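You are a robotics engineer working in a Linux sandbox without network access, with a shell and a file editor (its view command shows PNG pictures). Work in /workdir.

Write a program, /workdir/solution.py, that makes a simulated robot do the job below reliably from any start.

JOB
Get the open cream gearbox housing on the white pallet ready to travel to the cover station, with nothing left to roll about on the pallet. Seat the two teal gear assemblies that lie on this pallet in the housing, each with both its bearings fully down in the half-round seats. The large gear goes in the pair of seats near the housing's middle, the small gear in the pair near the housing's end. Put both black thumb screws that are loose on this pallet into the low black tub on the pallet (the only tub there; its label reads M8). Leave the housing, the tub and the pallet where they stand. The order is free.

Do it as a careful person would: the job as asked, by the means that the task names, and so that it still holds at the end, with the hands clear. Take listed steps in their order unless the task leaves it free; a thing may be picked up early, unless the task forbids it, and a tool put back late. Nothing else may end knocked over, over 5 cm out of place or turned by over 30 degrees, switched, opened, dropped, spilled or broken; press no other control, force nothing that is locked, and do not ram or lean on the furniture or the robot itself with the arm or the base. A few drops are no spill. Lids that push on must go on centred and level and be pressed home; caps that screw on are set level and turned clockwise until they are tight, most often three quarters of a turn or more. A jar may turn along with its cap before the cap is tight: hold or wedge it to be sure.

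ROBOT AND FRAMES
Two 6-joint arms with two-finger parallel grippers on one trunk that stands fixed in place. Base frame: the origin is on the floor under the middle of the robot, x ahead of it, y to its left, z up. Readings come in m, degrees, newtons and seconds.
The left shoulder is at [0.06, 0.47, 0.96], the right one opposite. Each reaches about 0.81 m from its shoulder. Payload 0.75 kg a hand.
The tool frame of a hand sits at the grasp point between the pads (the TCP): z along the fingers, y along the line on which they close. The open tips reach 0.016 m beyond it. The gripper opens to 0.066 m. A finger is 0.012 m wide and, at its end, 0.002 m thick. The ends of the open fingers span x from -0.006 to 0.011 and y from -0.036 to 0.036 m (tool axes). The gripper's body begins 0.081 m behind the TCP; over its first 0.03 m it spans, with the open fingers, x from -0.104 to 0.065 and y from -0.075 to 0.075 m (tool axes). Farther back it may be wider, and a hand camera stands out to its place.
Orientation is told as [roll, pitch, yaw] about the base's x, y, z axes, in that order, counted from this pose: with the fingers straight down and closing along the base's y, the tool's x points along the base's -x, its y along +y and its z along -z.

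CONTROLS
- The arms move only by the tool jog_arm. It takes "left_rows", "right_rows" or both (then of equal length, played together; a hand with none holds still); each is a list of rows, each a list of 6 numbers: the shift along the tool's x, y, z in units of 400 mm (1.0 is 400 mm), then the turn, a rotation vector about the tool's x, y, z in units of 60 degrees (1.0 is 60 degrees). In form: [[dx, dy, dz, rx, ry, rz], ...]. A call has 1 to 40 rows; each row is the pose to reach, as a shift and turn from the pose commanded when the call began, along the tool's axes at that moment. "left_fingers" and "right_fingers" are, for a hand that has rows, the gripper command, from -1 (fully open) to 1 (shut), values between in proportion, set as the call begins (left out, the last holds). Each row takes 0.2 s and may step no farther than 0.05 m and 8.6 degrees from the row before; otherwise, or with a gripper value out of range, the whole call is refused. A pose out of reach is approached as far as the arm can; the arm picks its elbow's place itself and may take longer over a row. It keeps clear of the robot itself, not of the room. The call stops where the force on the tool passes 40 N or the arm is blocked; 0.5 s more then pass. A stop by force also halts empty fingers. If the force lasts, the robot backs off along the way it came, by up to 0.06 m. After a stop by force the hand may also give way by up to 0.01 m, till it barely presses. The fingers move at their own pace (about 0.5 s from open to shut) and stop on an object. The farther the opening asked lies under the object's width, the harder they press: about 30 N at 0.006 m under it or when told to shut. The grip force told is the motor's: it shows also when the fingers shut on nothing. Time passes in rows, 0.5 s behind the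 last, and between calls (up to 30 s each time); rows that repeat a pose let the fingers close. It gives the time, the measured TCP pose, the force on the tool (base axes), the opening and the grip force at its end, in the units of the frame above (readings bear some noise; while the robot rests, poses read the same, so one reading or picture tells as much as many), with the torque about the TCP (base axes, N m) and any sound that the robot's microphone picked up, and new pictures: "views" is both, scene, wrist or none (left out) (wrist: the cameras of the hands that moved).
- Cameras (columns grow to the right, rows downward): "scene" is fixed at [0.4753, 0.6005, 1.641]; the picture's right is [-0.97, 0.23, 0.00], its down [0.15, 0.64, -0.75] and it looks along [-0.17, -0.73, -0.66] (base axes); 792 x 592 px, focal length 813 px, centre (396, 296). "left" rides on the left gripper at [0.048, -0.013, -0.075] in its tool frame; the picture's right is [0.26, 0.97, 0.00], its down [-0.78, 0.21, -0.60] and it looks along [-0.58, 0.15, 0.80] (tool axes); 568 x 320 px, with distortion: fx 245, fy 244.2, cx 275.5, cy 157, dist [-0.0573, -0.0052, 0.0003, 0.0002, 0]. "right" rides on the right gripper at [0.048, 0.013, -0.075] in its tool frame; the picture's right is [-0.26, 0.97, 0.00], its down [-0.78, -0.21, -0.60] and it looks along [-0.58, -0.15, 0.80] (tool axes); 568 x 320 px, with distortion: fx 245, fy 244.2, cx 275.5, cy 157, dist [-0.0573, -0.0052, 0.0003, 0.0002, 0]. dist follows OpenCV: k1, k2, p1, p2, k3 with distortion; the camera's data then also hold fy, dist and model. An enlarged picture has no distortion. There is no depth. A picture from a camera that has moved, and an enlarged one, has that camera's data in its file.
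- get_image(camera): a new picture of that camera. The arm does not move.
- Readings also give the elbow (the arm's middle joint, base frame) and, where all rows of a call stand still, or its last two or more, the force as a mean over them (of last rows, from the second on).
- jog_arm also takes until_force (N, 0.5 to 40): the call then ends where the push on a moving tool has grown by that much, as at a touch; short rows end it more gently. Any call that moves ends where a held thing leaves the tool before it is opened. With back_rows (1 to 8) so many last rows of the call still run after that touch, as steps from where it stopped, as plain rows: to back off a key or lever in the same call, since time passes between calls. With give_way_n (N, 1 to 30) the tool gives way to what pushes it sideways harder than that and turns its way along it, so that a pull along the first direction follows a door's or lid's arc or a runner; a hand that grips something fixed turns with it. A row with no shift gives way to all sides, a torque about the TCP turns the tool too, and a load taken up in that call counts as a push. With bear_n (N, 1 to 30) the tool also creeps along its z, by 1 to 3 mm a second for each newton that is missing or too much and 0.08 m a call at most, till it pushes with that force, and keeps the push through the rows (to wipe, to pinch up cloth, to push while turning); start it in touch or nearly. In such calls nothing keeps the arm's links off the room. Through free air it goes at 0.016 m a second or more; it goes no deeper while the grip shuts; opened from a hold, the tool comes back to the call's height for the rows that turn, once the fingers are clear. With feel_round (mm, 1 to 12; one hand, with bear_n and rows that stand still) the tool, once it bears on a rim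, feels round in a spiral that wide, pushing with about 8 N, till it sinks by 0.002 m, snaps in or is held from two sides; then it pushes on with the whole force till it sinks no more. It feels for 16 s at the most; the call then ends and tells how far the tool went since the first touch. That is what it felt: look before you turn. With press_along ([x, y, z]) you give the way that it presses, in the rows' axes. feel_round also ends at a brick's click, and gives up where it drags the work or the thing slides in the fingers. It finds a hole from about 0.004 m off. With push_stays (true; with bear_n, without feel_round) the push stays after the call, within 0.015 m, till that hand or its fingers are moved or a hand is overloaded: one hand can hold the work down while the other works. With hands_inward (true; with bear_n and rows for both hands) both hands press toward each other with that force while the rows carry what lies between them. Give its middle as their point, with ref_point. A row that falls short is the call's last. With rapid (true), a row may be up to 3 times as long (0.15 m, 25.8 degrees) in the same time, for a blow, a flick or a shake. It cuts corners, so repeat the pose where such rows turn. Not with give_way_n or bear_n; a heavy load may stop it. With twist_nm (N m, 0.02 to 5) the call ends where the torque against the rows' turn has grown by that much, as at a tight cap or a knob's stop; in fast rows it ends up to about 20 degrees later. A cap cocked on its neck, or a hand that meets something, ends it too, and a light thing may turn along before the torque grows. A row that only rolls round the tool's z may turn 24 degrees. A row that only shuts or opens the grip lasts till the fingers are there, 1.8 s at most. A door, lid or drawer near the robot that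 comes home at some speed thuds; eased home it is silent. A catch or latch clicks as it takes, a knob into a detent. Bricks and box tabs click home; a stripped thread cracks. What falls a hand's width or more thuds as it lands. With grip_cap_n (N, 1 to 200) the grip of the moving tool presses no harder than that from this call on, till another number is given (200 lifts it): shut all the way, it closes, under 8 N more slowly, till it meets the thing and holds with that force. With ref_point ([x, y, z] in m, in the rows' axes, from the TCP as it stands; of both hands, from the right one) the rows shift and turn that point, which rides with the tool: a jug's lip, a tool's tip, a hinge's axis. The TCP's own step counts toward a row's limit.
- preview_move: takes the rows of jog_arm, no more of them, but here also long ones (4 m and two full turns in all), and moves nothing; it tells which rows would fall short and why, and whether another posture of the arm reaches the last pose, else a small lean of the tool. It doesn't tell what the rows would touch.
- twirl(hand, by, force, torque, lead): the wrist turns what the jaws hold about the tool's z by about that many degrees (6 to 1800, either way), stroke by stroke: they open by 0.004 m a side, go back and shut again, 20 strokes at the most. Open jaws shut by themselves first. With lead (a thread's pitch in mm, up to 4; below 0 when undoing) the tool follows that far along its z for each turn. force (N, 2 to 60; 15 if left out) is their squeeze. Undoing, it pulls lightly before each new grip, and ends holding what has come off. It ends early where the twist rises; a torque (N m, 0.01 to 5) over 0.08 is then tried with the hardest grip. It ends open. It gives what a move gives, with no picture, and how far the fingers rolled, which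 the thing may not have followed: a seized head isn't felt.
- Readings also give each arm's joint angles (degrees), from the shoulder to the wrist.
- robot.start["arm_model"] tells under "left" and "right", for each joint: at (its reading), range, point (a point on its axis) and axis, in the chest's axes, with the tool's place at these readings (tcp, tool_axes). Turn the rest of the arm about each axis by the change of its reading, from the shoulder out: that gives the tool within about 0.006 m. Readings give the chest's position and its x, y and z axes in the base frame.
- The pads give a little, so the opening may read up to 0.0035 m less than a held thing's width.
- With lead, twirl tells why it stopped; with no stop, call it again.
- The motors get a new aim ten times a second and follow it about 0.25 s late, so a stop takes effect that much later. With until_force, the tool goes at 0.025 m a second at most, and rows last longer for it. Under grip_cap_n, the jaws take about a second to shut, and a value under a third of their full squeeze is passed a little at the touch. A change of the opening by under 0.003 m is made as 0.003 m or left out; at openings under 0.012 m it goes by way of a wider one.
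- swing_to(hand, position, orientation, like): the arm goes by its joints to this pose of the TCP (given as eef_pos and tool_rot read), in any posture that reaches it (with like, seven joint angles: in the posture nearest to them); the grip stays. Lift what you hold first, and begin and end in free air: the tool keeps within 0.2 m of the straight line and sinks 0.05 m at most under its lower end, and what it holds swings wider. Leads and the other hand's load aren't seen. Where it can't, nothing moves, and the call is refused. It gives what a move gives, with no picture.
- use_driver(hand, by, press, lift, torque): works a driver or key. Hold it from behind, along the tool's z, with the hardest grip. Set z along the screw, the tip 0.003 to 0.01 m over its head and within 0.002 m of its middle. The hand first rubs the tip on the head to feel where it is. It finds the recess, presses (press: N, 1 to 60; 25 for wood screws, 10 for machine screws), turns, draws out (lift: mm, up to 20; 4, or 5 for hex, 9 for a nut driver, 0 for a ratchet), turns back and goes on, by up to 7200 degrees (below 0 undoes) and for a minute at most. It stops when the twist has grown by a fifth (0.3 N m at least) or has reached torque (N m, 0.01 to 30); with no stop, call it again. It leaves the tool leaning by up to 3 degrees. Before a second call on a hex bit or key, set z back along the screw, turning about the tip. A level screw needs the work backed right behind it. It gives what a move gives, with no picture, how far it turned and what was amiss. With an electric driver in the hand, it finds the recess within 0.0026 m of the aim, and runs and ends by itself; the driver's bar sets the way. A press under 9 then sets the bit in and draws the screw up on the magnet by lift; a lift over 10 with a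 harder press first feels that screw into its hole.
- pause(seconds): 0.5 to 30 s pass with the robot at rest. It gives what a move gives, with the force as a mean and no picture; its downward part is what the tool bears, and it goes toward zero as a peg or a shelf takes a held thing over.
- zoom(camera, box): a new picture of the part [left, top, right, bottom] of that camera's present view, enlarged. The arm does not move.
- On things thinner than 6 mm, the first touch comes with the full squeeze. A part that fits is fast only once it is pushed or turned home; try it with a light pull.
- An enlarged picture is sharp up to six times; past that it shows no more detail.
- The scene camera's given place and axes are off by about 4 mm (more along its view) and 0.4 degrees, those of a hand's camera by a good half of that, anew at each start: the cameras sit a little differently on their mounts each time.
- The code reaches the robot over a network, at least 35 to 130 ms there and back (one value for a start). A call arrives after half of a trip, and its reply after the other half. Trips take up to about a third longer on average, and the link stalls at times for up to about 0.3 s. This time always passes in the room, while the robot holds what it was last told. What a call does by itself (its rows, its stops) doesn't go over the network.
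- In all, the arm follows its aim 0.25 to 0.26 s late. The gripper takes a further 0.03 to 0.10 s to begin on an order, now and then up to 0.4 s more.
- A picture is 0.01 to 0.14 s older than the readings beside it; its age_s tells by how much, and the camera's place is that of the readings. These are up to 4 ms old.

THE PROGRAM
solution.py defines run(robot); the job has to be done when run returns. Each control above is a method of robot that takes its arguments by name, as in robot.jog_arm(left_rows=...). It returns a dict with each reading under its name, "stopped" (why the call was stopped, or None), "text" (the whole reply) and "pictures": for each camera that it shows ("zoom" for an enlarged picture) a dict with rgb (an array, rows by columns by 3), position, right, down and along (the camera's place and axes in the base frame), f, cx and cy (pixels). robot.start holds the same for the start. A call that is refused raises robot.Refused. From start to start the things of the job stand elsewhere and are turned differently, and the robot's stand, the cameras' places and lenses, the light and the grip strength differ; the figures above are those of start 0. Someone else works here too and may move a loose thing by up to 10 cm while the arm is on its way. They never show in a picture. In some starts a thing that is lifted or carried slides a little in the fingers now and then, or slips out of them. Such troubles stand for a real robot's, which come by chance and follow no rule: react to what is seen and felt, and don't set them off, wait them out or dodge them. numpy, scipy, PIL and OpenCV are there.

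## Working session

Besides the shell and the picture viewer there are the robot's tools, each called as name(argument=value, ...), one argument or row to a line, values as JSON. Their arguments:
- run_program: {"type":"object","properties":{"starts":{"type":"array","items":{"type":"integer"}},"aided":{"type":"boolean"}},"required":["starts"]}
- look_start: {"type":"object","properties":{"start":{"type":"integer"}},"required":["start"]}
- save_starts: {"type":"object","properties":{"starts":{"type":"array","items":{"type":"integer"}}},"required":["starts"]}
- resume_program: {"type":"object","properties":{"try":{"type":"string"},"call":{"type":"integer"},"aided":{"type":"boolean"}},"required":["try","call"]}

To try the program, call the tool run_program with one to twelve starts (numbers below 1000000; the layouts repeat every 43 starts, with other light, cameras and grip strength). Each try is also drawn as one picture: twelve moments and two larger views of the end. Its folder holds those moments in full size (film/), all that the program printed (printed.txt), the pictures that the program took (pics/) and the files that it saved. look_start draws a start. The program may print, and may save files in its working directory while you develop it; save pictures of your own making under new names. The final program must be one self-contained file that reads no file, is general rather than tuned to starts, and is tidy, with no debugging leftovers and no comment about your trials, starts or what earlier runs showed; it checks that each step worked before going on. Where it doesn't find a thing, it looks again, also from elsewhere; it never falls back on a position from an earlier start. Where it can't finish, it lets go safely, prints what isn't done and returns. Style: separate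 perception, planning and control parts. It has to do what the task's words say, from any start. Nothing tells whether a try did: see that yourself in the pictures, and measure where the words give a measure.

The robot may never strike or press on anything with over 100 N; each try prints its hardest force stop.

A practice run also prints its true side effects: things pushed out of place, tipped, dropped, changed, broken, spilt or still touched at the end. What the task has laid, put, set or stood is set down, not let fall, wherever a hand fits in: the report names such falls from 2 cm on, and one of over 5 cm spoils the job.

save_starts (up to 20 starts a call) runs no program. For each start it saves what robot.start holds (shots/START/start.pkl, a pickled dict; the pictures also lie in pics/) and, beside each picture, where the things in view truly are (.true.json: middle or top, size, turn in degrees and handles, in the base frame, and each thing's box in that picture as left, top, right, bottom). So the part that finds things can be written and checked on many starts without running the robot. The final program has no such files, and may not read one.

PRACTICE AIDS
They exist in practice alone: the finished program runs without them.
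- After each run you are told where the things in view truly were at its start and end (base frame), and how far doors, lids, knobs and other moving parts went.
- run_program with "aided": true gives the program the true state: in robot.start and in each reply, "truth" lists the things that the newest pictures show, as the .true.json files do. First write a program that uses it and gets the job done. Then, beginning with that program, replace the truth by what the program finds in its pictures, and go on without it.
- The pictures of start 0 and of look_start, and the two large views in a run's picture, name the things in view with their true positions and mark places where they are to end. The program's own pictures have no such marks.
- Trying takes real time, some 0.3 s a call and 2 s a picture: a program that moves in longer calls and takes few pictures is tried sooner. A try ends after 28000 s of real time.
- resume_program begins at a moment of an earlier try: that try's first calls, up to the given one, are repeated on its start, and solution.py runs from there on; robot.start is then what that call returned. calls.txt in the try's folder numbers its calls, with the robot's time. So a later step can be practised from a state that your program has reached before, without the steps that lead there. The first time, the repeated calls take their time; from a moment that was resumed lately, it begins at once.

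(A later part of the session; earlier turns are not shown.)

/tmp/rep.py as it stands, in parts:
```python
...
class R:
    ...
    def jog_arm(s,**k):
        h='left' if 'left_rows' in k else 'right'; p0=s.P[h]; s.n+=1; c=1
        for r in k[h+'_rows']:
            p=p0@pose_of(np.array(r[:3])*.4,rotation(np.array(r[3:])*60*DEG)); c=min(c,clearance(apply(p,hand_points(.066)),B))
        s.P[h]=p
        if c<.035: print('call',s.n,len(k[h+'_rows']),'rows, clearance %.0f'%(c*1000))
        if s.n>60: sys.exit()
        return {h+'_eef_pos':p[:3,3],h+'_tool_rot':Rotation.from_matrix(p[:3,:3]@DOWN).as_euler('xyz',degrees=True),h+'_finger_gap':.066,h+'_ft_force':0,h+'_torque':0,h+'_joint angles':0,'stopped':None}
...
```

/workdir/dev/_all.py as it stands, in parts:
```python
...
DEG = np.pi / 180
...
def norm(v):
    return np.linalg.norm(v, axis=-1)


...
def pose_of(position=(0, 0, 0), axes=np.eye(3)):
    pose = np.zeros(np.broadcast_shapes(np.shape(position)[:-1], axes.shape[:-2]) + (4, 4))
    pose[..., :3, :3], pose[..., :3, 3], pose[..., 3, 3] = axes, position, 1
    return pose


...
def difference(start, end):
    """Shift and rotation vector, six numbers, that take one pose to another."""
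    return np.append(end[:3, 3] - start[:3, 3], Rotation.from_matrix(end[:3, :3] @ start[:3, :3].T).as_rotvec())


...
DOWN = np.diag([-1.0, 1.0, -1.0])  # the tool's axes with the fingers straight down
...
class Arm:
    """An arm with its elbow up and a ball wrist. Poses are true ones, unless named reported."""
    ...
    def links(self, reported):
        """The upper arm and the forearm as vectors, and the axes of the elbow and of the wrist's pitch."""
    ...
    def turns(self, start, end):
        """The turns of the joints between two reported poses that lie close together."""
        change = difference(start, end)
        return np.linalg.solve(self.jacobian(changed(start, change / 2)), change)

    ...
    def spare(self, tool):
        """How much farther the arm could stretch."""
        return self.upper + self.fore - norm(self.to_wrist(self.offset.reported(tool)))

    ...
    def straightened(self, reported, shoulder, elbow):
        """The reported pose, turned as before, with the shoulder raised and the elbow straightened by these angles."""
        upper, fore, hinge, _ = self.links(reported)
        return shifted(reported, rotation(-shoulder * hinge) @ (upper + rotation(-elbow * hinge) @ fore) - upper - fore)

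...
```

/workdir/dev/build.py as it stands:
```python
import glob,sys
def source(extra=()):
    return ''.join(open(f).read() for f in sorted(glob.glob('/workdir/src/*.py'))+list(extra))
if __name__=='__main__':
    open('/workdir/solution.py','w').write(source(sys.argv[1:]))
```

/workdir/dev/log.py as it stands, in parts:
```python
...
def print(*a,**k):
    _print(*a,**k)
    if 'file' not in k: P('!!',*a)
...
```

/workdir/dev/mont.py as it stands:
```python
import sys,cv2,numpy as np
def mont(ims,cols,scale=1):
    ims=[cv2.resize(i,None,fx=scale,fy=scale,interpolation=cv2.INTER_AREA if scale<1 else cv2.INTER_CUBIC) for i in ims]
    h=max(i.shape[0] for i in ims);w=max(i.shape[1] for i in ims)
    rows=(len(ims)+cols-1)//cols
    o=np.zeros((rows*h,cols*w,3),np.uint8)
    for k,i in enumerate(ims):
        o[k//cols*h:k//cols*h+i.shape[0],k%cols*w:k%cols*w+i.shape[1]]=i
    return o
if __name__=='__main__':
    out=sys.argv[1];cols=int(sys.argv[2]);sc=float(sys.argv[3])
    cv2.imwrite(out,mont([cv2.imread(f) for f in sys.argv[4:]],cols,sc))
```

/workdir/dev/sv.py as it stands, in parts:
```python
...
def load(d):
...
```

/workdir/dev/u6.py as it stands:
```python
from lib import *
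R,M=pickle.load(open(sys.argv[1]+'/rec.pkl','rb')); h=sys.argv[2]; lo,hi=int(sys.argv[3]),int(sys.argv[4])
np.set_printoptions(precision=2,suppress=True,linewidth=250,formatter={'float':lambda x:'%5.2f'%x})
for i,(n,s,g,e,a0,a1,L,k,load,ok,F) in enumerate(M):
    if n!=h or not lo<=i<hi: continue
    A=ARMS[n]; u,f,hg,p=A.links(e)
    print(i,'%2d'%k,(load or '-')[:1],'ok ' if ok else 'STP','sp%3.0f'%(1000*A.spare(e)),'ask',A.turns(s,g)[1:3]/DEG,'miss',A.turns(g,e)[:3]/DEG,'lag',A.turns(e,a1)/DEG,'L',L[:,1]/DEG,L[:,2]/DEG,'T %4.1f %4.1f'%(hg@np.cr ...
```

```bash
cd /workdir && sed -n 185,345p runs/016_start2/log.txt | cut -c1-190; head -c 1800 runs/017_start2/stop.txt
```

```text
== take large gear left t343
  mv 32 miss [ 1.4 -1.3  8.2] 0.7deg |F| 7 sp52 gap 51.9
look 49 t356 housi 0.97/246 [1.3 0.9 0.5] | tub 0.88/131 [1.  0.9 0.1] | large 0.68/190 [-0.4 -0.1  0. ] | small 0.81/145 [-0.7  0.2  0.6]  off [ -7.5 -10.   -7.6   1.6   0.5  -1.9]  0.5s
  mv  7 miss [ 0.2 -0.6  6.6] 0.8deg |F|25 sp39 gap 51.9
look 50 t358 housi 0.99/175 [0.3 0.4 0.7] | tub 0.85/122 [0.5 0.1 0.3] | large 0.67/160 [-0.1 -0.3 -0.1] | small 0.70/92 [ 0.  -0.2 -0. ]  off [ -8.2 -10.2  -8.    1.6   0.4  -1.8]  0.5s
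  mv  4 miss [ 0.8 -0.3  3.6] 0.8deg |F|27 sp27 gap 51.9
  mv  2 miss [-1.4  0.5  2. ] 0.2deg |F|28 sp25 gap 51.9
  settled [-1.4  0.5  2. ] (2, 2, 2.5)
look 51 t362 housi 0.99/108 [-0.2  0.3  0.2] | tub 0.80/107 [0.1 0.  0.3] | large 0.81/157 [-0.6 -0.2 -0.6] | -small 0.54/30 [-0.3  0.1  0.2]  off [ -8.2 -10.2  -7.7   1.7   0.3  -1.8]  0.6s
  settled [0.1 1.  2.7] (2.5, 2.5, 3)
look 52 t363 *large 0.85/121 [-1.2  0.5 -0.3] | housi 0.99/105 [ 0.2  0.2 -0.2] | tub 0.77/101 [0.4 0.2 0.2] | -small 0.62/35 [-0.2  0.  -0. ]  off [ -8.4 -10.4  -7.8   1.7   0.3  -1.8] err 
  STOP row 4 ( he force on the tool passed it spare 24
  mv  4 miss [  1.5  -1.1 -28.1] 1.3deg |F|20 sp24 gap 24.0
  STOP row 4 ( he force on the tool passed it spare 26
  mv  4 miss [  2.5  -0.3 -26.1] 0.7deg |F| 2 sp26 gap 24.0
  STOP row 6 ( he force on the tool passed it spare 24
  mv  4 miss [ -1.4  -1.3 -19.8] 1.9deg |F|11 sp24 gap 24.0
  STOP row 4 ( he force on the tool passed it spare 26
  mv  3 miss [  1.5   1.2 -26.5] 1.2deg |F|16 sp26 gap 24.0
  STOP row 6 ( he force on the tool passed it spare 23
  mv  4 miss [  2.   -1.  -12.9] 0.5deg |F|14 sp23 gap 24.0
  STOP row 3 ( he force on the tool passed it spare 23
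  mv  2 miss [  0.5  -1.1 -16.2] 0.9deg |F| 8 sp23 gap 24.0
  STOP row 4 ( he force on the tool passed it spare 25
  mv  3 miss [ -0.8   0.  -22.8] 1.5deg |F| 4 sp25 gap 24.0
  mv  4 miss [ 2.3  0.3 -8.1] 0.7deg |F|33 sp22 gap 24.0
  STOP row 2 ( he force on the tool passed it spare 23
  mv  2 miss [  0.4   0.5 -14.8] 1.3deg |F|25 sp23 gap 24.0
  STOP row 3 ( he force on the tool passed it spare 23
  mv  2 miss [ -0.7   0.2 -15.9] 1.5deg |F|28 sp23 gap 24.0
  STOP row 3 ( he force on the tool passed it spare 25
  mv  2 miss [ -2.4   1.  -22.1] 2.2deg |F|18 sp25 gap 24.0
  STOP row 5 ( he force on the tool passed it spare 23
  mv  3 miss [  0.3   0.8 -15.6] 1.3deg |F| 5 sp23 gap 24.0
  STOP row 4 ( he force on the tool passed it spare 24
  mv  3 miss [ -1.2  -0.1 -17.4] 1.5deg |F| 9 sp24 gap 24.0
  STOP row 5 ( he force on the tool passed it spare 23
  mv  3 miss [ -0.4   1.3 -15.2] 1.4deg |F|17 sp23 gap 24.0
  STOP row 3 ( he force on the tool passed it spare 27
  mv  2 miss [ -3.8   1.  -26. ] 2.1deg |F|18 sp27 gap 24.0
  mv  4 miss [ 2.   1.  -2.4] 0.6deg |F|26 sp22 gap 24.0
look 53 t386 *large 0.88/116 [-0.6  0.7 -1.8] | housi 0.98/169 [-0.2  0.1  0.6] | tub 0.70/106 [0.6 0.7 0.1] | small 0.74/96 [-0.  -0.3 -0.1]  off [ -7.9 -10.1  -8.7   1.7   0.3  -1.6] err [
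== put large gear left t386
  rest 0.7 [-56.4  -0.1   0.  138.1] [488.  -27.6 998.2] sp43 [178.7 147.4  -8.6 184.3 116.8  -8.1]
  STOP row 2 ( he force on the tool passed it spare 23
  mv 13 miss [159.6  64.3 -84.8] 21.7deg |F|24 sp23 gap 24.0
  STOP row 3 ( he force on the tool passed it spare 24
  mv 13 miss [158.7  67.7 -92.9] 21.6deg |F|20 sp24 gap 24.0
  STOP row 3 ( he force on the tool passed it spare 26
  mv 14 miss [ 153.6   68.8 -102.2] 21.0deg |F|23 sp26 gap 24.0
  STOP row 3 ( he force on the tool passed it spare 28
  mv 14 miss [ 153.3   69.7 -102.6] 21.5deg |F| 6 sp28 gap 24.0
  STOP row 4 ( he force on the tool passed it spare 28
  mv 14 miss [ 150.8   69.1 -102.7] 20.8deg |F| 4 sp28 gap 24.0
  STOP row 3 ( he force on the tool passed it spare 28
  mv 14 miss [ 152.9   71.3 -100.3] 21.4deg |F| 5 sp28 gap 24.0
  STOP row 3 ( he force on the tool passed it spare 29
  mv 14 miss [ 151.2   70.9 -101. ] 21.2deg |F| 4 sp29 gap 24.0
  STOP row 3 ( he force on the tool passed it spare 29
  mv 14 miss [ 149.5   70.8 -100.8] 21.0deg |F| 3 sp29 gap 24.0
!! Setback: the left hand was stopped on its way.
== put_back large gear left t396
== set_down large gear left t396
!! Setback: there is no room to set the large gear down.
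  mv  2 miss [-0.2 -1.5  6.2] 1.1deg |F|17 sp31 gap 24.0
  mv  1 miss [ 1.  -2.1  5. ] 1.5deg |F| 6 sp31 gap 24.0
  mv  2 miss [-3.3  2.6 -2.2] 1.3deg |F| 8 sp30 gap 37.8
  mv  1 miss [ 1.8 -0.3  9.8] 1.1deg |F| 6 sp28 gap 37.8
  mv  2 miss [-0.  -1.4 18.5] 2.3deg |F|28 sp25 gap 37.8
  mv 33 miss [-8.3 -2.3 -1.6] 1.5deg |F| 5 sp189 gap 37.8
find large gear  True 0.79/314 0.73/288 0.29/77 [654.2 108.8 965.9] 1.9s
find thumb screw  False 0.60/12 0.53/23 0.00/0  0.6s
find thumb screw fallen False 0.60/21 0.00/0 0.00/0  3.0s
scene 54 t409 housi 0.96/439 [-0.1 -2.7  0.1] | tub 0.81/161 [-0.6  0.4 -0. ] | small 0.73/196 [ 0.2  0.1 -0. ] missing []
  bearings small [-1.9  0.1 -0.3 -1.9 -0.3 -0.5] True
== take large gear left t409
  mv 32 miss [ -9.  -10.1 -12.9] 1.4deg |F| 7 sp63 gap 45.9
look 55 t423 housi 0.94/134 [ 0.3  0.6 -0.1] | tub 1.00/29 [ 0.5 -0.2  0.2] | large 0.85/274 [-0.7 -0.6 -0.6]  off [-7.7 -8.8 -7.6  1.7  0.5 -1.7]  0.3s
  mv  6 miss [ -4.7 -10.1  -0. ] 1.3deg |F|22 sp44 gap 45.9
look 56 t426 housi 1.00/121 [-0.1  0.1 -0.2] | tub 0.97/37 [ 0.1 -0.3  0.2] | large 0.79/229 [-0.2 -0.1  0.1]  off [-7.8 -8.7 -7.8  1.7  0.4 -1.5]  0.3s
  mv  3 miss [ -4.5 -10.9   1.9] 1.3deg |F|26 sp34 gap 45.9
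  mv  2 miss [-0.9 -2.6 -0.5] 0.9deg |F|22 sp32 gap 45.9
  mv  1 miss [-0.7  0.3 -2.8] 0.4deg |F| 2 sp33 gap 45.9
  settled [-0.6  0.2 -2.5] (2, 2, 2.5)
look 57 t430 tub 0.90/26 [-0.2 -0.2  0.2] | large 0.75/181 [-0.5 -0.6 -0.2]  off [-7.8 -8.6 -7.7  1.7  0.3 -1.5]  0.2s
  settled [ 0.3  1.4 -2.1] (2.5, 2.5, 3)
look 58 t431 *large 0.75/181 [-0.1 -0.4 -0.7] | tub 0.94/31 [ 0.1 -0.2  0.1]  off [-8.  -8.7 -7.7  1.7  0.3 -1.5] err [ 1.2 -2.9 -0.3] 0.2s
  mv  4 miss [ -1.8   1.6 -11.8] 1.4deg |F|31 sp30 gap 23.7
  STOP row 2 ( he force on the tool passed it spare 27
  mv  2 miss [-0.3  0.8 -0.1] 0.6deg |F| 3 sp27 gap 23.7
  mv  1 miss [ 1.7  3.3 -4.5] 0.7deg |F|26 sp28 gap 23.7
  mv  1 miss [0.5 1.6 0. ] 0.5deg |F|11 sp29 gap 23.7
look 59 t436 *large 0.74/178 [ 0.  -0.  -0.2] | housi 0.99/154 [-0.2  0.1  0.2] | tub 0.86/55 [-0.1 -0.8  0.5] | -small 0.73/22 [ 0.   0.3 -0.4]  off [-7.6 -8.  -7.9  1.9  0.3 -1.3] err [ 0.
== put large gear left t436
  rest 1.4 [-49.7  -0.2   0.  137.7] [487.9 -29.9 998.2] sp38 [162.4 156.4  -6.5 167.9 126.   -5.3]
  STOP row 3 ( he force on the tool passed it spare 29
  mv 17 miss [210.4 142.7 -78. ] 21.1deg |F| 8 sp29 gap 23.7
  STOP row 4 ( he force on the tool passed it spare 29
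  mv 17 miss [206.6 144.9 -77.8] 20.8deg |F| 1 sp29 gap 23.7
  STOP row 3 ( he force on the tool passed it spare 33
  mv 17 miss [203.3 146.8 -88.8] 20.9deg |F|27 sp33 gap 23.7
  STOP row 5 ( he force on the tool passed it spare 29
  mv 18 miss [204.8 145.9 -61.3] 20.9deg |F| 8 sp29 gap 23.7
  STOP row 3 ( he force on the tool passed it spare 30
  mv 16 miss [203.8 145.6 -61. ] 21.3deg |F| 2 sp30 gap 23.7
  STOP row 4 ( he force on the tool passed it spare 30
  mv 16 miss [200.9 146.9 -53.6] 21.1deg |F| 8 sp30 gap 23.7
  STOP row 4 ( he force on the tool passed it spare 31
  mv 16 miss [195.8 148.6 -37. ] 21.1deg |F| 9 sp31 gap 23.7
  mv 15 miss [ 3.4 -0.5  9.2] 1.4deg |F|27 sp41 gap 23.7
look 60 t450 *large 0.71/170 [-0.1 -0.2 -0.8] | housi 0.94/112 [ 0.2 -0.3  0. ] | tub 1.00/58 [0.1 0.  0.2] | small 0.74/76 [-0.2 -0.3  0. ]  off [-6.7 -3.2 -7.5  2.2 -0.4 -0.8] err [-0.6 -0
== set_down large gear left t450
  rest 1.4 [-51.6  -0.3   0.  137.4] [487.9 -29.9 998.2] sp43 [-45.5  -0.1  79.7 -45.5  -0.3  78. ]
  mv  9 miss [ 7.7  2.3 -2. ] 0.4deg |F|23 sp25 gap 23.7
look 61 t453 *large 0.83/200 [-0.   0.2  1. ] | housi 0.89/59 [-0.5 -0.3 -0.6] | tub 0.96/43 [ 0.  -0.4  0.2] | small 0.68/94 [-0.2  0.1 -0.3]  off [-6.9 -3.9 -7.1  2.3 -0.1 -0.9] err [-0.1 
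  rest 1.4 [-51.   -0.    0.  137.8] [487.9 -29.9 998.2] sp42 [ 8.9  3.2 40.5  8.9  2.7 40.1]
  mv  2 miss [-2.3  3.2 -1.1] 0.7deg |F|34 sp34 gap 23.7
  mv  1 miss [-0.3  0.7 -1.4] 0.5deg |F|35 sp34 gap 23.7
  settled [-0.4  1.1 -1. ] (0.8, 2, 3)
  mv 21 miss [2.6 1.7 1.7] 0.9deg |F| 9 sp40 gap 23.7
look 62 t460 *large 0.80/182 [ 1.2 -1.2  0.8] | housi 0.74/55 [ 2.5 -0.4 -0.4] | tub 1.00/36 [-0.6  0.2 -0.2] | small 0.65/72 [ 2.5 -3.  -0.3]  off [-8.3 -4.  -6.6  2.1 -0.1 -1.1] err [ 1.2 
  bearings large [ 1.9  4.5 14.6  2.   3.4 12. ] True
  mv  2 miss [-0.8 -0.3  5.1] 0.8deg |F|20 sp40 gap 24.6
  mv  1 miss [-0.8 -2.2  4.6] 1.5deg |F|13 sp39 gap 24.6
  mv  1 miss [-0.7 -0.5  1.8] 0.5deg |F|22 sp38 gap 24.6
  settled [-0.6 -0.6  1.7] (2, 2, 2.5)
look 63 t464 **large 0.85/164 [1.6 1.5 0.7] | -housi 0.71/32 [ 0.7 -6.4  0.3] | tub 1.00/35 [-1.3 -2.3 -0.1] | -small 0.68/28 [-0.7 -6.2  0.1]  off [-8.2 -3.8 -6.4  2.1 -0.1 -1.1] err [ 1.2 
  bearings large [ 1.8 -1.4 15.4  2.1 -5.5  8.8] False
  mv  4 miss [ 6.5  0.4 -9.6] 1.7deg |F|33 sp25 gap 23.7
  mv  2 miss [-0.2  0.7 -5.5] 0.6deg |F|36 sp29 gap 23.7
  mv  1 miss [ 4.9  5.4 -2.2] 0.9deg |F|36 sp30 gap 23.7
look 64 t469 *large 0.73/162 [-3.1 -0.3 -2.7] | housi 0.82/32 [ 2.2 -6.8  0.2] | tub 0.90/27 [-0.4  0.2 -0.2] | small 0.71/44 [ 0.8 -0.9 -0.3]  off [-8.  -3.8 -6.6  2.2 -0.1 -0.8] err [ 0.6 
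  rest 3.0 [-53.4   1.1   0.  137. ] [492.  -41.6 998.2] sp40 [ 3.   9.  33.9  3.   7.2 33.1]
  mv 11 miss [-0.2 -0.5 -1.6] 0.3deg |F|30 sp52 gap 23.7
look 65 t473 *large 0.71/171 [0.2 0.3 0.1] | housi 0.90/96 [1.1 0.5 0.4] | tub 0.95/41 [-0.6  0.9 -0.5] | small 0.69/51 [ 0.  -0.2  0. ]  off [-8.6 -3.6 -6.8  2.  -0.2 -1. ] err [-0.5 -1.3 -
  mv  9 miss [  6.3   4.9 -12.6] 1.8deg |F| 6 sp27 gap 23.7
look 66 t476 *large 0.69/173 [-0.  -0.4 -0.2] | housi 0.86/42 [ 0.4 -0.3  0.4] | tub 1.00/38 [-0.4 -0.1 -0.2] | small 0.66/45 [-0.1  0.4 -0.1]  off [-8.5 -4.  -7.1  2.2 -0.  -0.8] err [-0.4 
  rest 2.9 [-52.9   1.    0.  136.6] [492.7 -41.6 998.2] sp39 [ 5.1  7.  26.3  5.1  5.5 29.1]
  mv  1 miss [-1.  -0.7 -6.2] 0.5deg |F|11 sp29 gap 23.7
  mv  1 miss [ 1.3  0.3 -1.8] 0.8deg |F|12 sp28 gap 23.7
  mv  1 miss [-0.3  1.4  4.7] 0.5deg |F|36 sp29 gap 23.7
  mv  1 miss [2.3 1.  5. ] 0.6deg |F|12 sp28 gap 23.7
  mv  1 miss [ -1.7  -1.5 -18.1] 2.1deg |F| 6 sp28 gap 23.7
  settled [ -1.7  -1.5 -18.1] (0.8, 2, 3)
  mv 10 miss [-1.   2.8  6.3] 0.6deg |F|23 sp36 gap 23.7
look 67 t483 *large 0.76/189 [-0.   0.1  0. ] | -housi 0.21/6 [ 0.5  0.3 -0. ] | tub 0.89/39 [-1.6  7.3 -0.5] | -small 0.43/32 [ 0.7 -3.3  0.2]  off [-8.7 -4.3 -6.8  2.  -0.1 -1. ] err [ -0.
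  bearings large [ 0.  -3.2 17.4  0.1 -3.  16.4] True
  mv  3 miss [-1.6 -0.8 10.4] 1.3deg |F|25 sp43 gap 23.7
  mv  2 miss [-1.5 -0.7 10.2] 1.0deg |F|27 sp43 gap 23.7
  mv  2 miss [-1.1 -3.4  9.8] 1.0deg |F|10 sp40 gap 23.7
  settled [-1.1 -3.4  9.8] (2, 2, 2.5)
look 68 t487 *large 0.78/192 [0.  0.3 0.3] | -housi 0.29/12 [ 0.5 -1.6 -0. ] | tub 0.90/35 [-0.3  5.2 -0.1] | -small 0.41/24 [ 1.1 -3.6 -0.1]  off [-9.  -4.4 -6.8  2.  -0.1 -1.1] err [  0.3 
  bearings large [-0.5 -7.2 11.2 -0.5 -7.6  9.8] False
  mv  4 miss [  6.4   5.  -13.5] 1.8deg |F|32 sp29 gap 23.7
  mv  2 miss [-2.2  2.9  3.9] 0.4deg |F|19 sp32 gap 23.7
look 69 t491 *large 0.68/166 [0.1 0.8 0.4] | housi 0.93/50 [ 1.2 -9.8  0.1] | -tub 0.62/25 [ 0.1  0.2 -0. ] | -small 0.44/22 [ 0.1  2.9 -0.3]  off [-8.5 -3.8 -7.1  2.1 -0.2 -0.9] err [-0.7 -
  rest 2.9 [-53.    1.8   0.  135.7] [493.5 -39.6 998.2] sp36 [-3.1  6.3 45.6 -3.1  5.8 43.9]
  mv  9 miss [-0.6 -1.6  2.4] 0.7deg |F|24 sp46 gap 23.7
look 70 t494 *large 0.67/147 [-0.1 -0.9 -0.4] | housi 0.95/120 [0.2 0.2 0.5] | tub 0.93/42 [ 0.3 -5.3  0.6] | small 0.89/55 [ 0.4 -2.4  0.2]  off [-8.3 -2.2 -7.3  2.1 -0.2 -0.6] err [-0.4 -0
  mv  9 miss [  4.8   2.1 -13.7] 1.4deg |F| 5 sp28 gap 23.7
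look 71 t497 *large 0.75/161 [0.1 0.9 1. ] | housi 0.82/28 [ 0.1  0.4 -0. ] | tub 0.93/37 [-0.3 -0.6  0.3] | small 0.81/35 [ 0.6 -1.  -0. ]  off [-8.6 -2.3 -7.6  2.2 -0.1 -0.6] err [-0.8  0.
time_s: 306.4
left_eef_pos: [0.6677, 0.1406, 1.0182]
left_tool_rot: [3.2, 66.5, 114.9]
left_ft_force: [-3.6, 0.9, -1.5]
left_torque: [-0.1, 0.06, 0.11]
left_finger_gap: 0.0237
left_gripper_force: 33.1
left_joint angles: [16.4, 48.5, 0.0, 44.6, 63.2, 54.3, 105.1]
left_elbow: [0.3128, 0.3961, 1.114]
right_eef_pos: [0.2249, -0.5911, 1.1298]
right_tool_rot: [1.7, -2.9, -34.8]
right_ft_force: [0.4, -1.2, 2.8]
right_torque: [0.28, 0.24, 0.04]
right_finger_gap: 0.066
right_gripper_force: 0.0
right_joint angles: [-38.1, -29.3, 0.0, 104.2, 1.9, 102.3, -3.0]
right_elbow: [-0.0138, -0.4119, 1.251]
left joints allow a turn about the tool's z of: [280.0, -70.0]
chest position: [0.0, -0.0, 0.96]
chest axes: [[1.0, 0.0, -0.0001], [0.0, 1.0, 0.0], [0.0001, 0.0, 1.0]]
stops so far: 1, the hardest at 40 N
stopped in row 3 (left hand): the force on the tool passed its limit at 40 N (the readings are from after the stop); the commanded pose is now the measured one

time_s: 308.0
left_eef_pos: [0.6704, 0.1391, 1.0337]
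left_tool_rot: [0.6, 67.9, 112.7]
left_ft_force: [1.7, -1.3, -1.3]
left_torque: [-0.12, -0.06, 0.25]
left_finger_gap: 0.0237
left_gripper_force: 32.6
left_joint angles: [16.4, 48.4, 0.0, 42.7, 63.3, 54.3, 105.6]
left_elbow: [0.313, 0.395, 1.1149]
right_eef_pos: [0.2249, -0.5911, 1.1298]
right_tool_rot: [1.7, -2.9, -34.8]
right_ft_force: [2.1, -0.6, 1.8]
right_torque: [0.18, 0.21, 0.05]
right_finger_gap: 0.066
right_gripper_force: 0.0
right_joint angles: [-38.1, -29.3, 0.0, 104.2, 1.9, 102.3, -3.0]
right_elbow: [-0.0138, -0.4119, 1.251]
left joints allow a turn about the tool's z of: [280.0, -70.0]
chest position: [0.0, -0.0, 0.96]
chest axes: [[1.0, 0.0, -0.0001], [0.0, 1.0, 0.0], [0.0001, 0.0, 1.0]]
stops so far: 2, the hardest at 40 N
stopped in row 6 (left hand): the force 
```

```bash
cd /workdir && cat dev/lib.py dev/e6.py | head -90; grep -n "" runs/017_start2/calls.txt | sed -n 165,215p | cut -c1-170
```

```text
import build as _b, pickle, json, sys, time
open('/workdir/dev/_all.py','w').write(_b.source())
from _all import *
from mont import mont
np.set_printoptions(precision=2,suppress=True,linewidth=160)
def loadpic(p):
    c=json.load(open(p+'.json')); c={k:(np.array(v) if isinstance(v,list) else v) for k,v in c.items()}
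    c['rgb']=cv2.imread(p+'.png')[...,::-1].copy(); return c
def canvas(view,s=1): return cv2.resize(view.rgb[...,::-1],None,fx=s,fy=s,interpolation=cv2.INTER_CUBIC)
def draw(im,view,body,others=(),col=None):
    s=im.shape[1]/view.size[0]
    e=visible_edges(view,body,list(others))
    if not len(e): return im
    px,n,off,st=match_edges(view,body.pose,e,2)
    for p,o,t in zip(px,off,st):
        if abs(p).max()<5000: cv2.circle(im,tuple(int(x) for x in ((p+.5)*s-.5)*16),16,col or ((0,200,0) if t>.25 and abs(o)<1 else (0,0,255)),-1,cv2.LINE_AA,4)
    return im
def label(im,t,y=16): cv2.putText(im,t,(4,y),0,.5,(0,0,0),3); cv2.putText(im,t,(4,y),0,.5,(0,255,255),1); return im
UP=rotation(-90*DEG*Y)
def bodies_from_truth(things):
    B={'screws':[]}
    for t in things:
        n=t['name']
        if 'centre' not in t or t['centre'][1]<-.4 or 'yaw' not in t: continue
        c=np.array(t['centre']); y=t['yaw']*DEG
        if n=='gearbox housing': B['housing']=Body(HOUSING,flat_pose(c+[0,0,.039],y+np.pi))
        if n=='large gear assembly': B['large']=Body(LARGE_GEAR,flat_pose(c,y))
        if n=='small gear assembly': B['small']=Body(SMALL_GEAR,flat_pose(c,y+np.pi))
        if n=='parts tub': B['tub']=Body(TUB,flat_pose(c-[0,0,.026],y))
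        if n=='thumb screw': B['screws'].append(Body(SCREW,pose_of(c+[0,0,.0115],UP)))
    return B
def allb(B): return [v for k,v in B.items() if k!='screws']+B['screws']
SH={s.name:s for s in(HOUSING,TUB,SCREW,*GEARS)}
def recview(r):
    c=r['cam']; v=View.of(dict(rgb=cv2.imdecode(r['rgb'],1),f=r['focal'],cx=r['centre'][0]+.5,cy=r['centre'][1]+.5,position=c[:3,3],along=c[:3,2],down=c[:3,1]))
    a=ARMS[r['hand']]; a.offset.values=r['offset']; tool=a.offset.true(r['reported'])
    B=[(Body(SH[n],p),s) for n,p,s in r['things']]
    if r['load']: B.append((Body(SH[r['load'][0]],tool@r['load'][1]),True))
    return v,B,Bulk(r['gap']).screens(tool),tool
_st=pickle.load(open('/workdir/shots/4/start.pkl','rb')); ARMS={h:Arm(h,_st['arm_model'][h],np.array(_st['chest position'])) for h in('left','right')}

import pickle
def run(robot):
    job=Job(robot); rng=np.random.default_rng(int(robot.start['pictures']['scene']['f'])); out=[]
    for h in job.hands: h.aim=h.reported
    def raw(h,poses,tag):
        P=[h.aim]
        for p in poses:
            d=difference(P[-1],p); c=1+int(max(norm(d[:3])/.045,norm(d[3:])/(7.5*DEG))); P+=[changed(P[-1],d*(k+1)/c) for k in range(c)]
        for k in range(1,len(P),24):
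            steps=np.reshape([difference(h.aim,p) for p in P[k:k+24]],(-1,2,3))
            r=robot.jog_arm(**{h.name+'_rows':(steps@h.aim[:3,:3]/[[.4],[60*DEG]]).reshape(-1,6).tolist()})
            h._read(r); h.aim=P[k:k+24][-1]
            out.append(dict(tag=tag,hand=h.name,aim=h.aim,reported=h.reported,force=r[h.name+'_ft_force'],torque=r[h.name+'_torque'],q=r[h.name+'_joint angles'],stop=r['stopped'],n=len(poses)))
            if r['stopped']: h.aim=h.reported; return
    def trav(h,goal,tag): raw(h,h.arm.glide(h.aim,goal,.025)+[goal],tag)
    def park(h): trav(h,h.arm.posed(h.arm.shoulder+[.16,np.sign(h.arm.shoulder[1])*.12,.17]),'park')
    try:
      park(job.hands[1])
      for h in job.hands:
        a=h.arm; n=0; s=np.sign(a.shoulder[1])
        while n<(10 if h.name=='left' else 6):
            p=np.array([rng.uniform(.28,.62),s*rng.uniform(-.1,.25),rng.uniform(1.08,1.12)])
            t=a.posed(p,-rng.uniform(0,55)*DEG*rotation((a.heading(p)+rng.uniform(-.6,.6))*Z)@Y,rng.uniform(-150,150)*DEG)
            if a.strain(t)>1: continue
            trav(h,t,'go'); n+=1; J=a.jacobian(t)
            d=rng.choice([-1,1],6)*np.array([1.5,2.2,3,2,2,2])*DEG
            for sg in(1,-1,1): raw(h,[changed(t,J@d*sg*x) for x in(0,.5,1,1)],'swing')
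            raw(h,[changed(t,J@d)],'hold')
        if h.name=='left':
            t=a.within_reach(a.posed(np.array([.395,-.07,1.1]),[-45*DEG,0,0],149*DEG),.04); trav(h,t,'go')
            for j in(0,1,2):
                base=h.aim; J=a.jacobian(base); top=[1.5,2.7,3.][j]
                for x in list(np.linspace(0,top,5)[1:])+list(np.linspace(top,-top,17)[1:])+list(np.linspace(-top,top/2,13)[1:])+[0]:
                    raw(h,[changed(base,J[:,j]*x*DEG)],'j%d'%j)
        park(h)
    finally: pickle.dump(out,open('cal.pkl','wb'))
165:165 306.4 s jog_arm
166:166 308.0 s jog_arm
167:167 309.3 s jog_arm
168:168 310.7 s jog_arm
169:169 311.8 s jog_arm
170:170 313.2 s jog_arm
171:171 314.3 s jog_arm
172:172 315.5 s jog_arm
173:173 316.5 s jog_arm
174:174 317.4 s jog_arm
175:175 318.4 s jog_arm
176:176 319.2 s jog_arm
177:177 321.0 s jog_arm
178:178 322.1 s jog_arm
179:179 323.3 s jog_arm
180:180 328.7 s jog_arm
181:181 331.7 s jog_arm
182:182 332.5 s swing_to
183:183 332.5 s get_image
184:184 332.6 s zoom
185:185 344.3 s jog_arm
186:186 346.9 s jog_arm
187:187 347.0 s zoom
188:188 349.4 s jog_arm
189:189 349.4 s zoom
190:190 351.5 s jog_arm
191:191 352.3 s jog_arm
192:192 353.1 s jog_arm
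193:193 353.9 s jog_arm
194:194 354.1 s zoom
195:195 355.4 s jog_arm
196:196 355.5 s zoom
197:197 357.3 s jog_arm
198:198 357.4 s zoom
199:199 359.5 s jog_arm
200:200 360.6 s jog_arm
201:201 361.9 s jog_arm
202:202 363.0 s jog_arm
203:203 364.2 s jog_arm
204:204 365.4 s jog_arm
205:205 366.5 s jog_arm
206:206 367.7 s jog_arm
207:207 369.9 s jog_arm
208:208 370.0 s zoom
209:209 371.7 s jog_arm
210:210 372.7 s jog_arm
211:211 377.9 s jog_arm
212:212 377.9 s zoom
213:213 379.3 s jog_arm
214:214 379.4 s zoom
215:215 380.6 s jog_arm
```

```bash
cd /workdir/dev && python - <<'E'
from lib import *
R,M=pickle.load(open('../runs/017_start2/rec.pkl','rb'))
for i,m in enumerate(M):
    if m[8]=='large gear': print(i); break
E
python u6.py ../runs/017_start2 left 100 135
```

```text
76
100 14 l STP sp 26 ask [-12.22  4.47] miss [14.39 11.79 -5.01] lag [ 0.00  0.00  0.00  0.00  0.00 -0.00] L [-1.62 -0.60] [ 0.09 -0.38] T  0.5 -0.7
101 14 l STP sp 26 ask [-11.79  5.01] miss [14.57 11.67 -4.79] lag [ 0.00  0.00  0.00  0.00  0.00 -0.00] L [-1.62 -0.60] [ 0.09 -0.38] T  1.0 -0.5
102 14 l STP sp 26 ask [-11.67  4.79] miss [14.50 11.55 -4.75] lag [ 0.00  0.00  0.00  0.00  0.00 -0.00] L [-1.62 -0.60] [ 0.09 -0.38] T  0.3  0.5
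103 14 l STP sp 26 ask [-11.55  4.75] miss [14.54 11.28 -4.61] lag [ 0.00  0.00  0.00  0.00  0.00 -0.00] L [-1.62 -0.60] [ 0.09 -0.38] T  0.9 -0.2
104 14 l STP sp 27 ask [-11.28  4.61] miss [14.85 11.13 -4.54] lag [ 0.00  0.00  0.00  0.00  0.00 -0.00] L [-1.62 -0.60] [ 0.09 -0.38] T  0.6 -0.5
105 14 l STP sp 28 ask [-11.13  4.54] miss [14.75 11.07 -4.00] lag [ 0.00  0.00  0.00  0.00  0.00 -0.00] L [-1.62 -0.60] [ 0.09 -0.38] T  0.9  0.9
106 14 l STP sp 28 ask [-11.07  4.00] miss [14.74 10.83 -3.99] lag [ 0.00  0.00  0.00  0.00  0.00 -0.00] L [-1.62 -0.60] [ 0.09 -0.38] T  0.2 -0.7
107 14 l STP sp 28 ask [-10.83  3.99] miss [14.60 10.81 -3.51] lag [ 0.00  0.00  0.00  0.00  0.00 -0.00] L [-1.62 -0.60] [ 0.09 -0.38] T  0.5  1.6
108  7 l ok  sp 27 ask [ 1.49 -0.27] miss [ 0.16 -0.63 -0.32] lag [ 0.08  0.21  0.06 -0.75 -0.03  0.62] L [-1.62 -0.60] [ 0.09 -0.38] T -1.0  2.2
109  3 l ok  sp 21 ask [ 3.73 -4.14] miss [-0.03 -0.67 -0.00] lag [-0.17  0.48 -0.51 -0.20  0.31 -0.03] L [-1.42 -0.13] [ 0.09 -0.38] T -1.4  2.0
110  2 l ok  sp 20 ask [ 0.67  0.00] miss [-0.00  0.21 -0.51] lag [ 0.13  0.07  0.26 -0.38  0.01  0.38] L [-1.48 -0.28] [ 0.09 -0.38] T -0.7  2.3
111 22 l ok  sp 27 ask [-0.13  4.18] miss [ 0.15  0.13  0.30] lag [-0.06 -2.07 -0.53  0.38 -0.09 -0.22] L [-1.48 -0.28] [ 0.09 -0.38] T  5.7  2.0
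112  2 l ok  sp 29 ask [-0.05  1.66] miss [ 0.02 -0.06  0.04] lag [-0.21 -2.27 -0.02 -0.74 -0.19  0.45] L [-1.48 -0.28] [ 0.08 -0.41] T  6.8  0.2
113  2 - ok  sp 24 ask [-0.19 -2.33] miss [ 0.01 -1.14 -0.99] lag [-0.22 -2.02  0.46  0.09 -0.26  0.34] L [-1.48 -0.28] [ 0.77 -0.12] T  4.9  2.4
114  3 - ok  sp 24 ask [ 1.14  0.99] miss [-0.01 -0.33 -0.76] lag [-0.20  0.46  1.04 -0.08 -0.39  0.49] L [-1.38 -0.05] [ 0.77  0.64] T -2.1  0.7
115  2 - ok  sp 25 ask [ 0.33  0.76] miss [ 0.00 -0.21 -0.10] lag [-0.06  0.58  1.14 -0.26 -0.41  0.55] L [-1.38 -0.05] [ 0.79  0.70] T -2.0 -1.6
116  6 - ok  sp 39 ask [-5.36  7.04] miss [ 0.37 -1.48  0.78] lag [-0.13  0.97  0.32  0.22 -0.26  0.13] L [-1.38  0.53] [ 0.56  0.16] T -1.8 -1.6
117  5 - ok  sp 35 ask [-0.91 -1.98] miss [ 0.01 -2.33  0.62] lag [-0.20 -1.14 -0.42  0.10  0.24 -0.08] L [-1.38  0.53] [ 0.56  0.16] T  4.3  1.8
118 33 - ok  sp192 ask [-62.07 43.50] miss [ 3.19 -1.64  1.38] lag [-0.85  0.45 -1.07  1.40  0.21 -1.40] L [-1.38  0.53] [ 0.56  0.16] T  1.1  0.8
119 33 - ok  sp 64 ask [62.30 -34.30] miss [-0.10  1.57  0.03] lag [-0.10 -0.56  0.53 -0.84 -0.18  0.59] L [-1.85 -0.57] [ 0.55  0.13] T -2.0 -1.6
120  6 - ok  sp 51 ask [ 4.73 -6.81] miss [-0.08 -0.09  1.23] lag [-0.12 -0.28 -1.03 -0.06  0.01 -0.13] L [-1.85 -0.57] [ 0.55  0.13] T -2.5  1.0
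121  4 - ok  sp 40 ask [ 4.69 -6.62] miss [-0.01 -0.17  1.76] lag [-0.19  0.03 -1.81  0.10  0.06 -0.54] L [-1.80 -0.45] [-0.68 -0.39] T -3.2  1.0
122  2 - ok  sp 34 ask [ 1.50 -3.49] miss [-0.01  0.01  0.19] lag [-0.18 -0.04 -1.47  0.16  0.10 -0.67] L [-1.80 -0.45] [-0.81 -0.45] T -2.4  1.4
123  4 l ok  sp 27 ask [-1.15 -3.23] miss [-0.02 -0.15 -0.59] lag [-0.11 -4.07 -0.82 -0.37 -0.17 -0.31] L [-1.66 -0.39] [-0.40 -0.27] T  7.1  3.7
124  1 l ok  sp 27 ask [ 0.04 -0.06] miss [-0.03 -0.07 -0.09] lag [-0.15 -3.58 -0.91 -0.17 -0.00 -0.55] L [-1.66 -0.39] [-0.40 -0.27] T  6.1  3.3
125  1 l ok  sp 28 ask [ 0.17  0.74] miss [ 0.20 -0.14  0.27] lag [ 0.04 -1.74 -0.15 -0.68 -0.30 -0.21] L [-1.66 -0.39] [-0.48 -0.46] T  0.9 -0.6
126 15 l STP sp 25 ask [-13.09  3.61] miss [14.20 12.77 -5.42] lag [ 0.00  0.00  0.00  0.00  0.00 -0.00] L [-1.66 -0.39] [-0.48 -0.46] T  0.4  0.4
127 15 l STP sp 25 ask [-12.77  5.42] miss [14.53 12.70 -5.46] lag [ 0.00  0.00  0.00  0.00  0.00 -0.00] L [-1.66 -0.39] [-0.48 -0.46] T  0.3 -0.6
128 15 l STP sp 26 ask [-12.70  5.46] miss [14.32 12.57 -4.78] lag [ 0.00  0.00  0.00  0.00  0.00 -0.00] L [-1.66 -0.39] [-0.48 -0.46] T  0.7 -0.3
129 15 l STP sp 27 ask [-12.57  4.78] miss [14.32 12.50 -4.52] lag [ 0.00  0.00  0.00  0.00  0.00 -0.00] L [-1.66 -0.39] [-0.48 -0.46] T  0.2 -0.7
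130 15 l STP sp 26 ask [-12.50  4.52] miss [14.37 12.51 -4.72] lag [ 0.00  0.00  0.00  0.00  0.00 -0.00] L [-1.66 -0.39] [-0.48 -0.46] T  0.6 -0.5
131 15 l STP sp 27 ask [-12.51  4.72] miss [14.09 12.20 -4.15] lag [ 0.00  0.00  0.00  0.00  0.00 -0.00] L [-1.66 -0.39] [-0.48 -0.46] T  0.6 -0.2
132 15 l STP sp 27 ask [-12.20  4.15] miss [14.42 12.08 -4.11] lag [ 0.00  0.00  0.00  0.00  0.00 -0.00] L [-1.66 -0.39] [-0.48 -0.46] T  0.4 -0.5
133 15 l STP sp 27 ask [-12.08  4.11] miss [14.35 11.90 -4.14] lag [ 0.00  0.00  0.00  0.00  0.00 -0.00] L [-1.66 -0.39] [-0.48 -0.46] T  0.3 -0.5
134  6 l ok  sp 27 ask [ 0.43  0.47] miss [ 0.25 -0.01 -0.55] lag [-0.01 -0.21  0.23 -1.11 -0.69  0.61] L [-1.66 -0.39] [-0.48 -0.46] T -1.2  1.7
```

```bash
cd /workdir/dev && python u6.py ../runs/017_start2 left 72 84; sed -n 158,167p ../runs/017_start2/calls.txt; grep -n "take large" -A14 ../runs/017_start2/log.txt | head -30 | cut -c1-200; python - <<'E'
import pickle
s=pickle.load(open('/workdir/shots/2/start.pkl','rb'))
print(s['arm_model']['left'])
E
```

```text
72 32 - ok  sp 54 ask [64.62 -34.57] miss [-0.05  0.27 -0.44] lag [-0.14 -0.38  0.12 -0.60 -0.49  0.44] L [-1.26 -0.75] [-0.83 -0.42] T -2.4 -1.7
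73  7 - ok  sp 40 ask [ 4.59 -5.08] miss [-0.08  0.35 -1.29] lag [-0.11 -0.92  0.10 -0.58 -0.50  0.20] L [-1.26 -0.75] [-0.83 -0.42] T -2.1  0.6
74  4 - ok  sp 30 ask [ 4.47 -5.48] miss [-0.13 -0.09 -0.46] lag [-0.07 -0.25 -0.97 -0.20 -0.19 -0.36] L [-1.23 -0.68] [-0.51 -0.28] T -3.2  1.0
75  2 - ok  sp 28 ask [ 1.43 -1.53] miss [-0.05 -0.31  0.64] lag [-0.06  0.02 -1.75  0.18  0.14 -1.01] L [-1.14 -0.47] [-0.95 -0.47] T -2.9  0.9
76  4 l ok  sp 27 ask [-2.67 -0.34] miss [-0.08  2.11  0.64] lag [-0.02 -2.76 -0.71 -0.13  0.27 -0.36] L [-1.14 -0.47] [-0.95 -0.47] T  4.7  0.8
77  4 l ok  sp 25 ask [-2.11 -0.64] miss [ 0.03  1.87 -0.66] lag [ 0.19 -4.16 -0.89 -0.87  0.05 -0.05] L [-1.60 -0.47] [-0.49 -0.27] T 11.1  4.3
78  3 l STP sp 25 ask [-1.87  0.66] miss [ 0.02  1.76 -0.64] lag [ 0.00  0.00  0.00  0.00  0.00 -0.00] L [-1.60 -0.47] [-0.49 -0.27] T  0.3  0.5
79  3 l STP sp 22 ask [-1.76  0.64] miss [-0.03  1.71 -2.67] lag [ 0.00  0.00  0.00  0.00  0.00 -0.00] L [-1.60 -0.47] [-0.49 -0.27] T  1.0  0.4
80  1 l STP sp 23 ask [-1.71  2.67] miss [-0.01  1.71 -1.96] lag [ 0.00  0.00  0.00  0.00  0.00 -0.00] L [-1.60 -0.47] [-0.49 -0.27] T  0.4  2.3
81  2 l STP sp 23 ask [-1.71  1.96] miss [-0.02  1.59 -2.36] lag [ 0.00  0.00  0.00  0.00  0.00 -0.00] L [-1.60 -0.47] [-0.49 -0.27] T -0.2  1.1
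82  1 l STP sp 24 ask [-1.59  2.36] miss [ 0.01  1.66 -1.31] lag [ 0.00  0.00  0.00  0.00  0.00 -0.00] L [-1.60 -0.47] [-0.49 -0.27] T  0.1  1.5
83  2 l STP sp 24 ask [-1.66  1.31] miss [-0.13  1.64 -1.87] lag [ 0.00  0.00  0.00  0.00  0.00 -0.00] L [-1.60 -0.47] [-0.49 -0.27] T  0.4 -0.1
158 298.1 s jog_arm
159 299.1 s jog_arm
160 299.1 s zoom
161 300.8 s jog_arm
162 300.9 s zoom
163 303.8 s jog_arm
164 305.3 s jog_arm
165 306.4 s jog_arm
166 308.0 s jog_arm
167 309.3 s jog_arm
181:== take large gear left t280
182-  mv 32 miss [ 0.1 -1.7  1.4] 0.7deg |F| 6 sp54 gap 51.9
183-look 45 t293 housi 0.93/234 [1.7 0.8 0.3] | tub 0.90/118 [1.6 0.9 0.5] | large 0.69/197 [-0.1  0.8  0.1] | small 0.80/147 [-0.7 -0.2  0.2]  off [-6.5 -9.9 -7.4  1.8  0.8 -2. ]  0.5s
184-  mv  7 miss [ 2.1 -1.   3.4] 0.7deg |F|16 sp41 gap 51.9
185-look 46 t296 housi 0.99/165 [0.5 0.2 0.6] | tub 0.89/120 [0.9 0.2 0.3] | large 0.71/177 [ 0.4 -0.1  0.2] | small 0.75/92 [-0.2  0.  -0.1]  off [ -7.  -10.5  -7.7   1.9   0.7  -2. ]  0.5s
186-  mv  4 miss [ 0.8 -1.   3.9] 0.8deg |F|28 sp30 gap 51.9
187-  mv  2 miss [-1.3 -0.3 -0.1] 0.3deg |F|26 sp28 gap 51.9
188-  settled [-1.3 -0.3 -0.1] (2, 2, 2.5)
189-look 47 t299 housi 0.93/93 [-0.2  0.3  0.1] | tub 0.91/118 [ 0.4 -0.   0.4] | large 0.85/170 [-0.1 -0.4 -0.3] | -small 0.40/23 [-0.3  0.3 -1. ]  off [ -7.3 -10.6  -7.6   1.9   0.7  -2. ]  0.6s
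190-  settled [-0.4  0.6  0.8] (2.5, 2.5, 3)
191-look 48 t301 *large 0.83/121 [-1.  -0.3 -1. ] | housi 0.96/101 [-0.   0.2  0. ] | tub 0.88/115 [ 0.2 -0.1  0.2] | small 0.65/37 [-0.3  0.1  0. ]  off [ -7.3 -10.7  -7.7   2.    0.7  -2. ] err [ 0.
192-  mv  4 miss [  0.7  -1.4 -27.8] 2.2deg |F|18 sp28 gap 24.0
193-  mv  4 miss [  0.8   1.2 -21.1] 2.2deg |F|24 sp26 gap 23.7
194-  STOP row 3 ( he force on the tool passed it spare 26
195-  mv  3 miss [  0.1   1.2 -20.4] 2.4deg |F| 4 sp26 gap 23.7
--
227:== take large gear left t332
228-  mv 33 miss [ -0.8  -1.1 -17.8] 1.4deg |F| 7 sp65 gap 45.9
229-look 50 t347 housi 0.99/122 [-0.2  0.6 -0. ] | tub 0.97/34 [0.3 0.  0.1] | large 0.84/251 [-0.7 -0.6 -0.1]  off [-6.  -9.4 -7.   1.9  0.8 -1.9]  0.3s
230-  mv  6 miss [-0.5  0.4 -3. ] 0.9deg |F|25 sp47 gap 45.9
231-look 51 t349 housi 0.99/69 [ 0.4  0.  -0.6] | tub 0.98/50 [0.4 0.2 0.3] | large 0.81/222 [0.1 0.4 0.5]  off [-6.4 -9.7 -7.5  1.9  0.8 -1.8]  0.3s
232-  mv  4 miss [ 0.6  1.3 -4.3] 1.0deg |F|19 sp35 gap 45.9
233-  mv  1 miss [ 0.6  0.9 -1.9] 0.8deg |F|26 sp34 gap 45.9
234-  mv  1 miss [ 1.2  1.9 -1.4] 0.3deg |F|10 sp34 gap 45.9
235-  mv  1 miss [-0.8 -0.  -1. ] 0.3deg |F| 2 sp34 gap 45.9
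236-  settled [-1.4  0.2 -0.3] (2, 2, 2.5)
237-look 52 t354 tub 0.98/60 [0.2 0.1 0.6] | large 0.78/176 [ 0.  -0.4  0.1]  off [ -6.7 -10.   -7.8   1.9   0.7  -1.8]  0.2s
238-  settled [-0.5  0.7  0.3] (2.5, 2.5, 3)
239-look 53 t355 *large 0.80/199 [-1.7 -1.7 -1.4] | tub 0.95/61 [0.4 0.2 0.3]  off [ -6.7 -10.2  -7.9   1.9   0.8  -1.9] err [-0.1 -2.8 -0.9] 0.2s
240-  mv  4 miss [-1.8  1.1  3.8] 1.3deg |F|11 sp27 gap 23.7
{'at': [-42.89, -13.5, 0.0, 86.73, 0.0, 108.4, -42.81], 'range': [[-175.0, 175.0], [-104.0, 70.0], [0.0, 0.0], [2.0, 178.0], [-175.0, 175.0], [-105.0, 126.0], [-175.0, 175.0]], 'point': [[0.06, 0.47, -0.0481], [0.06, 0.47, 0.0], [0.06, 0.47, 0.0], [0.0511, 0.4618, 0.3056], [0.1914, 0.5921, 0.3633], [0.2616, 0.6573, 0.3922], [0.2594, 0.6552, 0.2875]], 'axis': [[0.0, 0.0, -1.0], [-0.6806, 0.7327, 0.0], [0.0, 0.0, 0.0], [-0.6806, 0.7327, 0.0], [-0.7015, -0.6517, -0.2885], [-0.6806, 0.7327, 0.0], [0.0209, 0.0194, 0.9996]], 'slides': [False, False, False, False, False, False, False], 'tcp': [0.2575, 0.6534, 0.1925], 'tool_axes': [[-0.9998, -0.002, 0.0202], [-0.0024, 0.9998, -0.0194], [-0.0201, -0.0194, -0.9996]]}
```

```bash
cd /workdir && cat > dev/e7.py <<'E'

import pickle
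np.set_printoptions(precision=2,suppress=True,linewidth=250,formatter={'float':lambda x:'%6.2f'%x})
def run(robot):
    R,M=pickle.load(open('/workdir/runs/017_start2/rec.pkl','rb')); st=pickle.load(open('/workdir/shots/2/start.pkl','rb'))
    a=Arm('left',st['arm_model']['left'],np.array(st['chest position'])); S={'aim':M[76][4]}
    def rd(r,tag):
        p=pose_of(r['left_eef_pos'],Rotation.from_euler('xyz',r['left_tool_rot'],degrees=True).as_matrix()@DOWN); S['p']=p
        if r.get('stopped'): S['aim']=p
        u,f,hg,_=a.links(p); F=np.array(r['left_ft_force']); q=np.array(r['left_joint angles'])
        print(tag,'STOP' if r.get('stopped') else '    ','z%.0f sp%.0f'%(1000*p[2,3],1000*a.spare(p)),'q',q[[1,3]],'lag',a.turns(p,S['aim'])[1:3]/DEG,'T %5.1f %5.1f'%(hg@np.cross(u+f,F),hg@np.cross(f,F)),'|F|%.0f'%norm(F))
    def go(ds,de,n=1,tag=''):
        P=[a.straightened(S['aim'],ds*DEG*(k+1)/n,de*DEG*(k+1)/n) for k in range(n)]
        steps=np.reshape([difference(S['aim'],p) for p in P],(-1,2,3))
        r=robot.jog_arm(left_rows=(steps@S['aim'][:3,:3]/[[.4],[60*DEG]]).reshape(-1,6).tolist()); S['aim']=P[-1]; rd(r,'%4.1f %4.1f'%(ds,de))
    rd(robot.start,'start    ')
    for k in range(4): go(1,.15)
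    for k in range(4): go(1,.5)
    for k in range(5): go(1,.2)
    for k in range(6): go(-.8,-.5)
    for k in range(4): go(-.1,-1.5)
    for k in range(6): go(.9,.55)
    go(4,.6,4); go(-4,-2.5,3); go(-.5,-10,6); go(4.5,2.7,3); go(4,.5,3); go(-4,-2.5,3); go(-.5,-10,6)
E
python dev/build.py dev/e7.py
```

```text
(no output)
```

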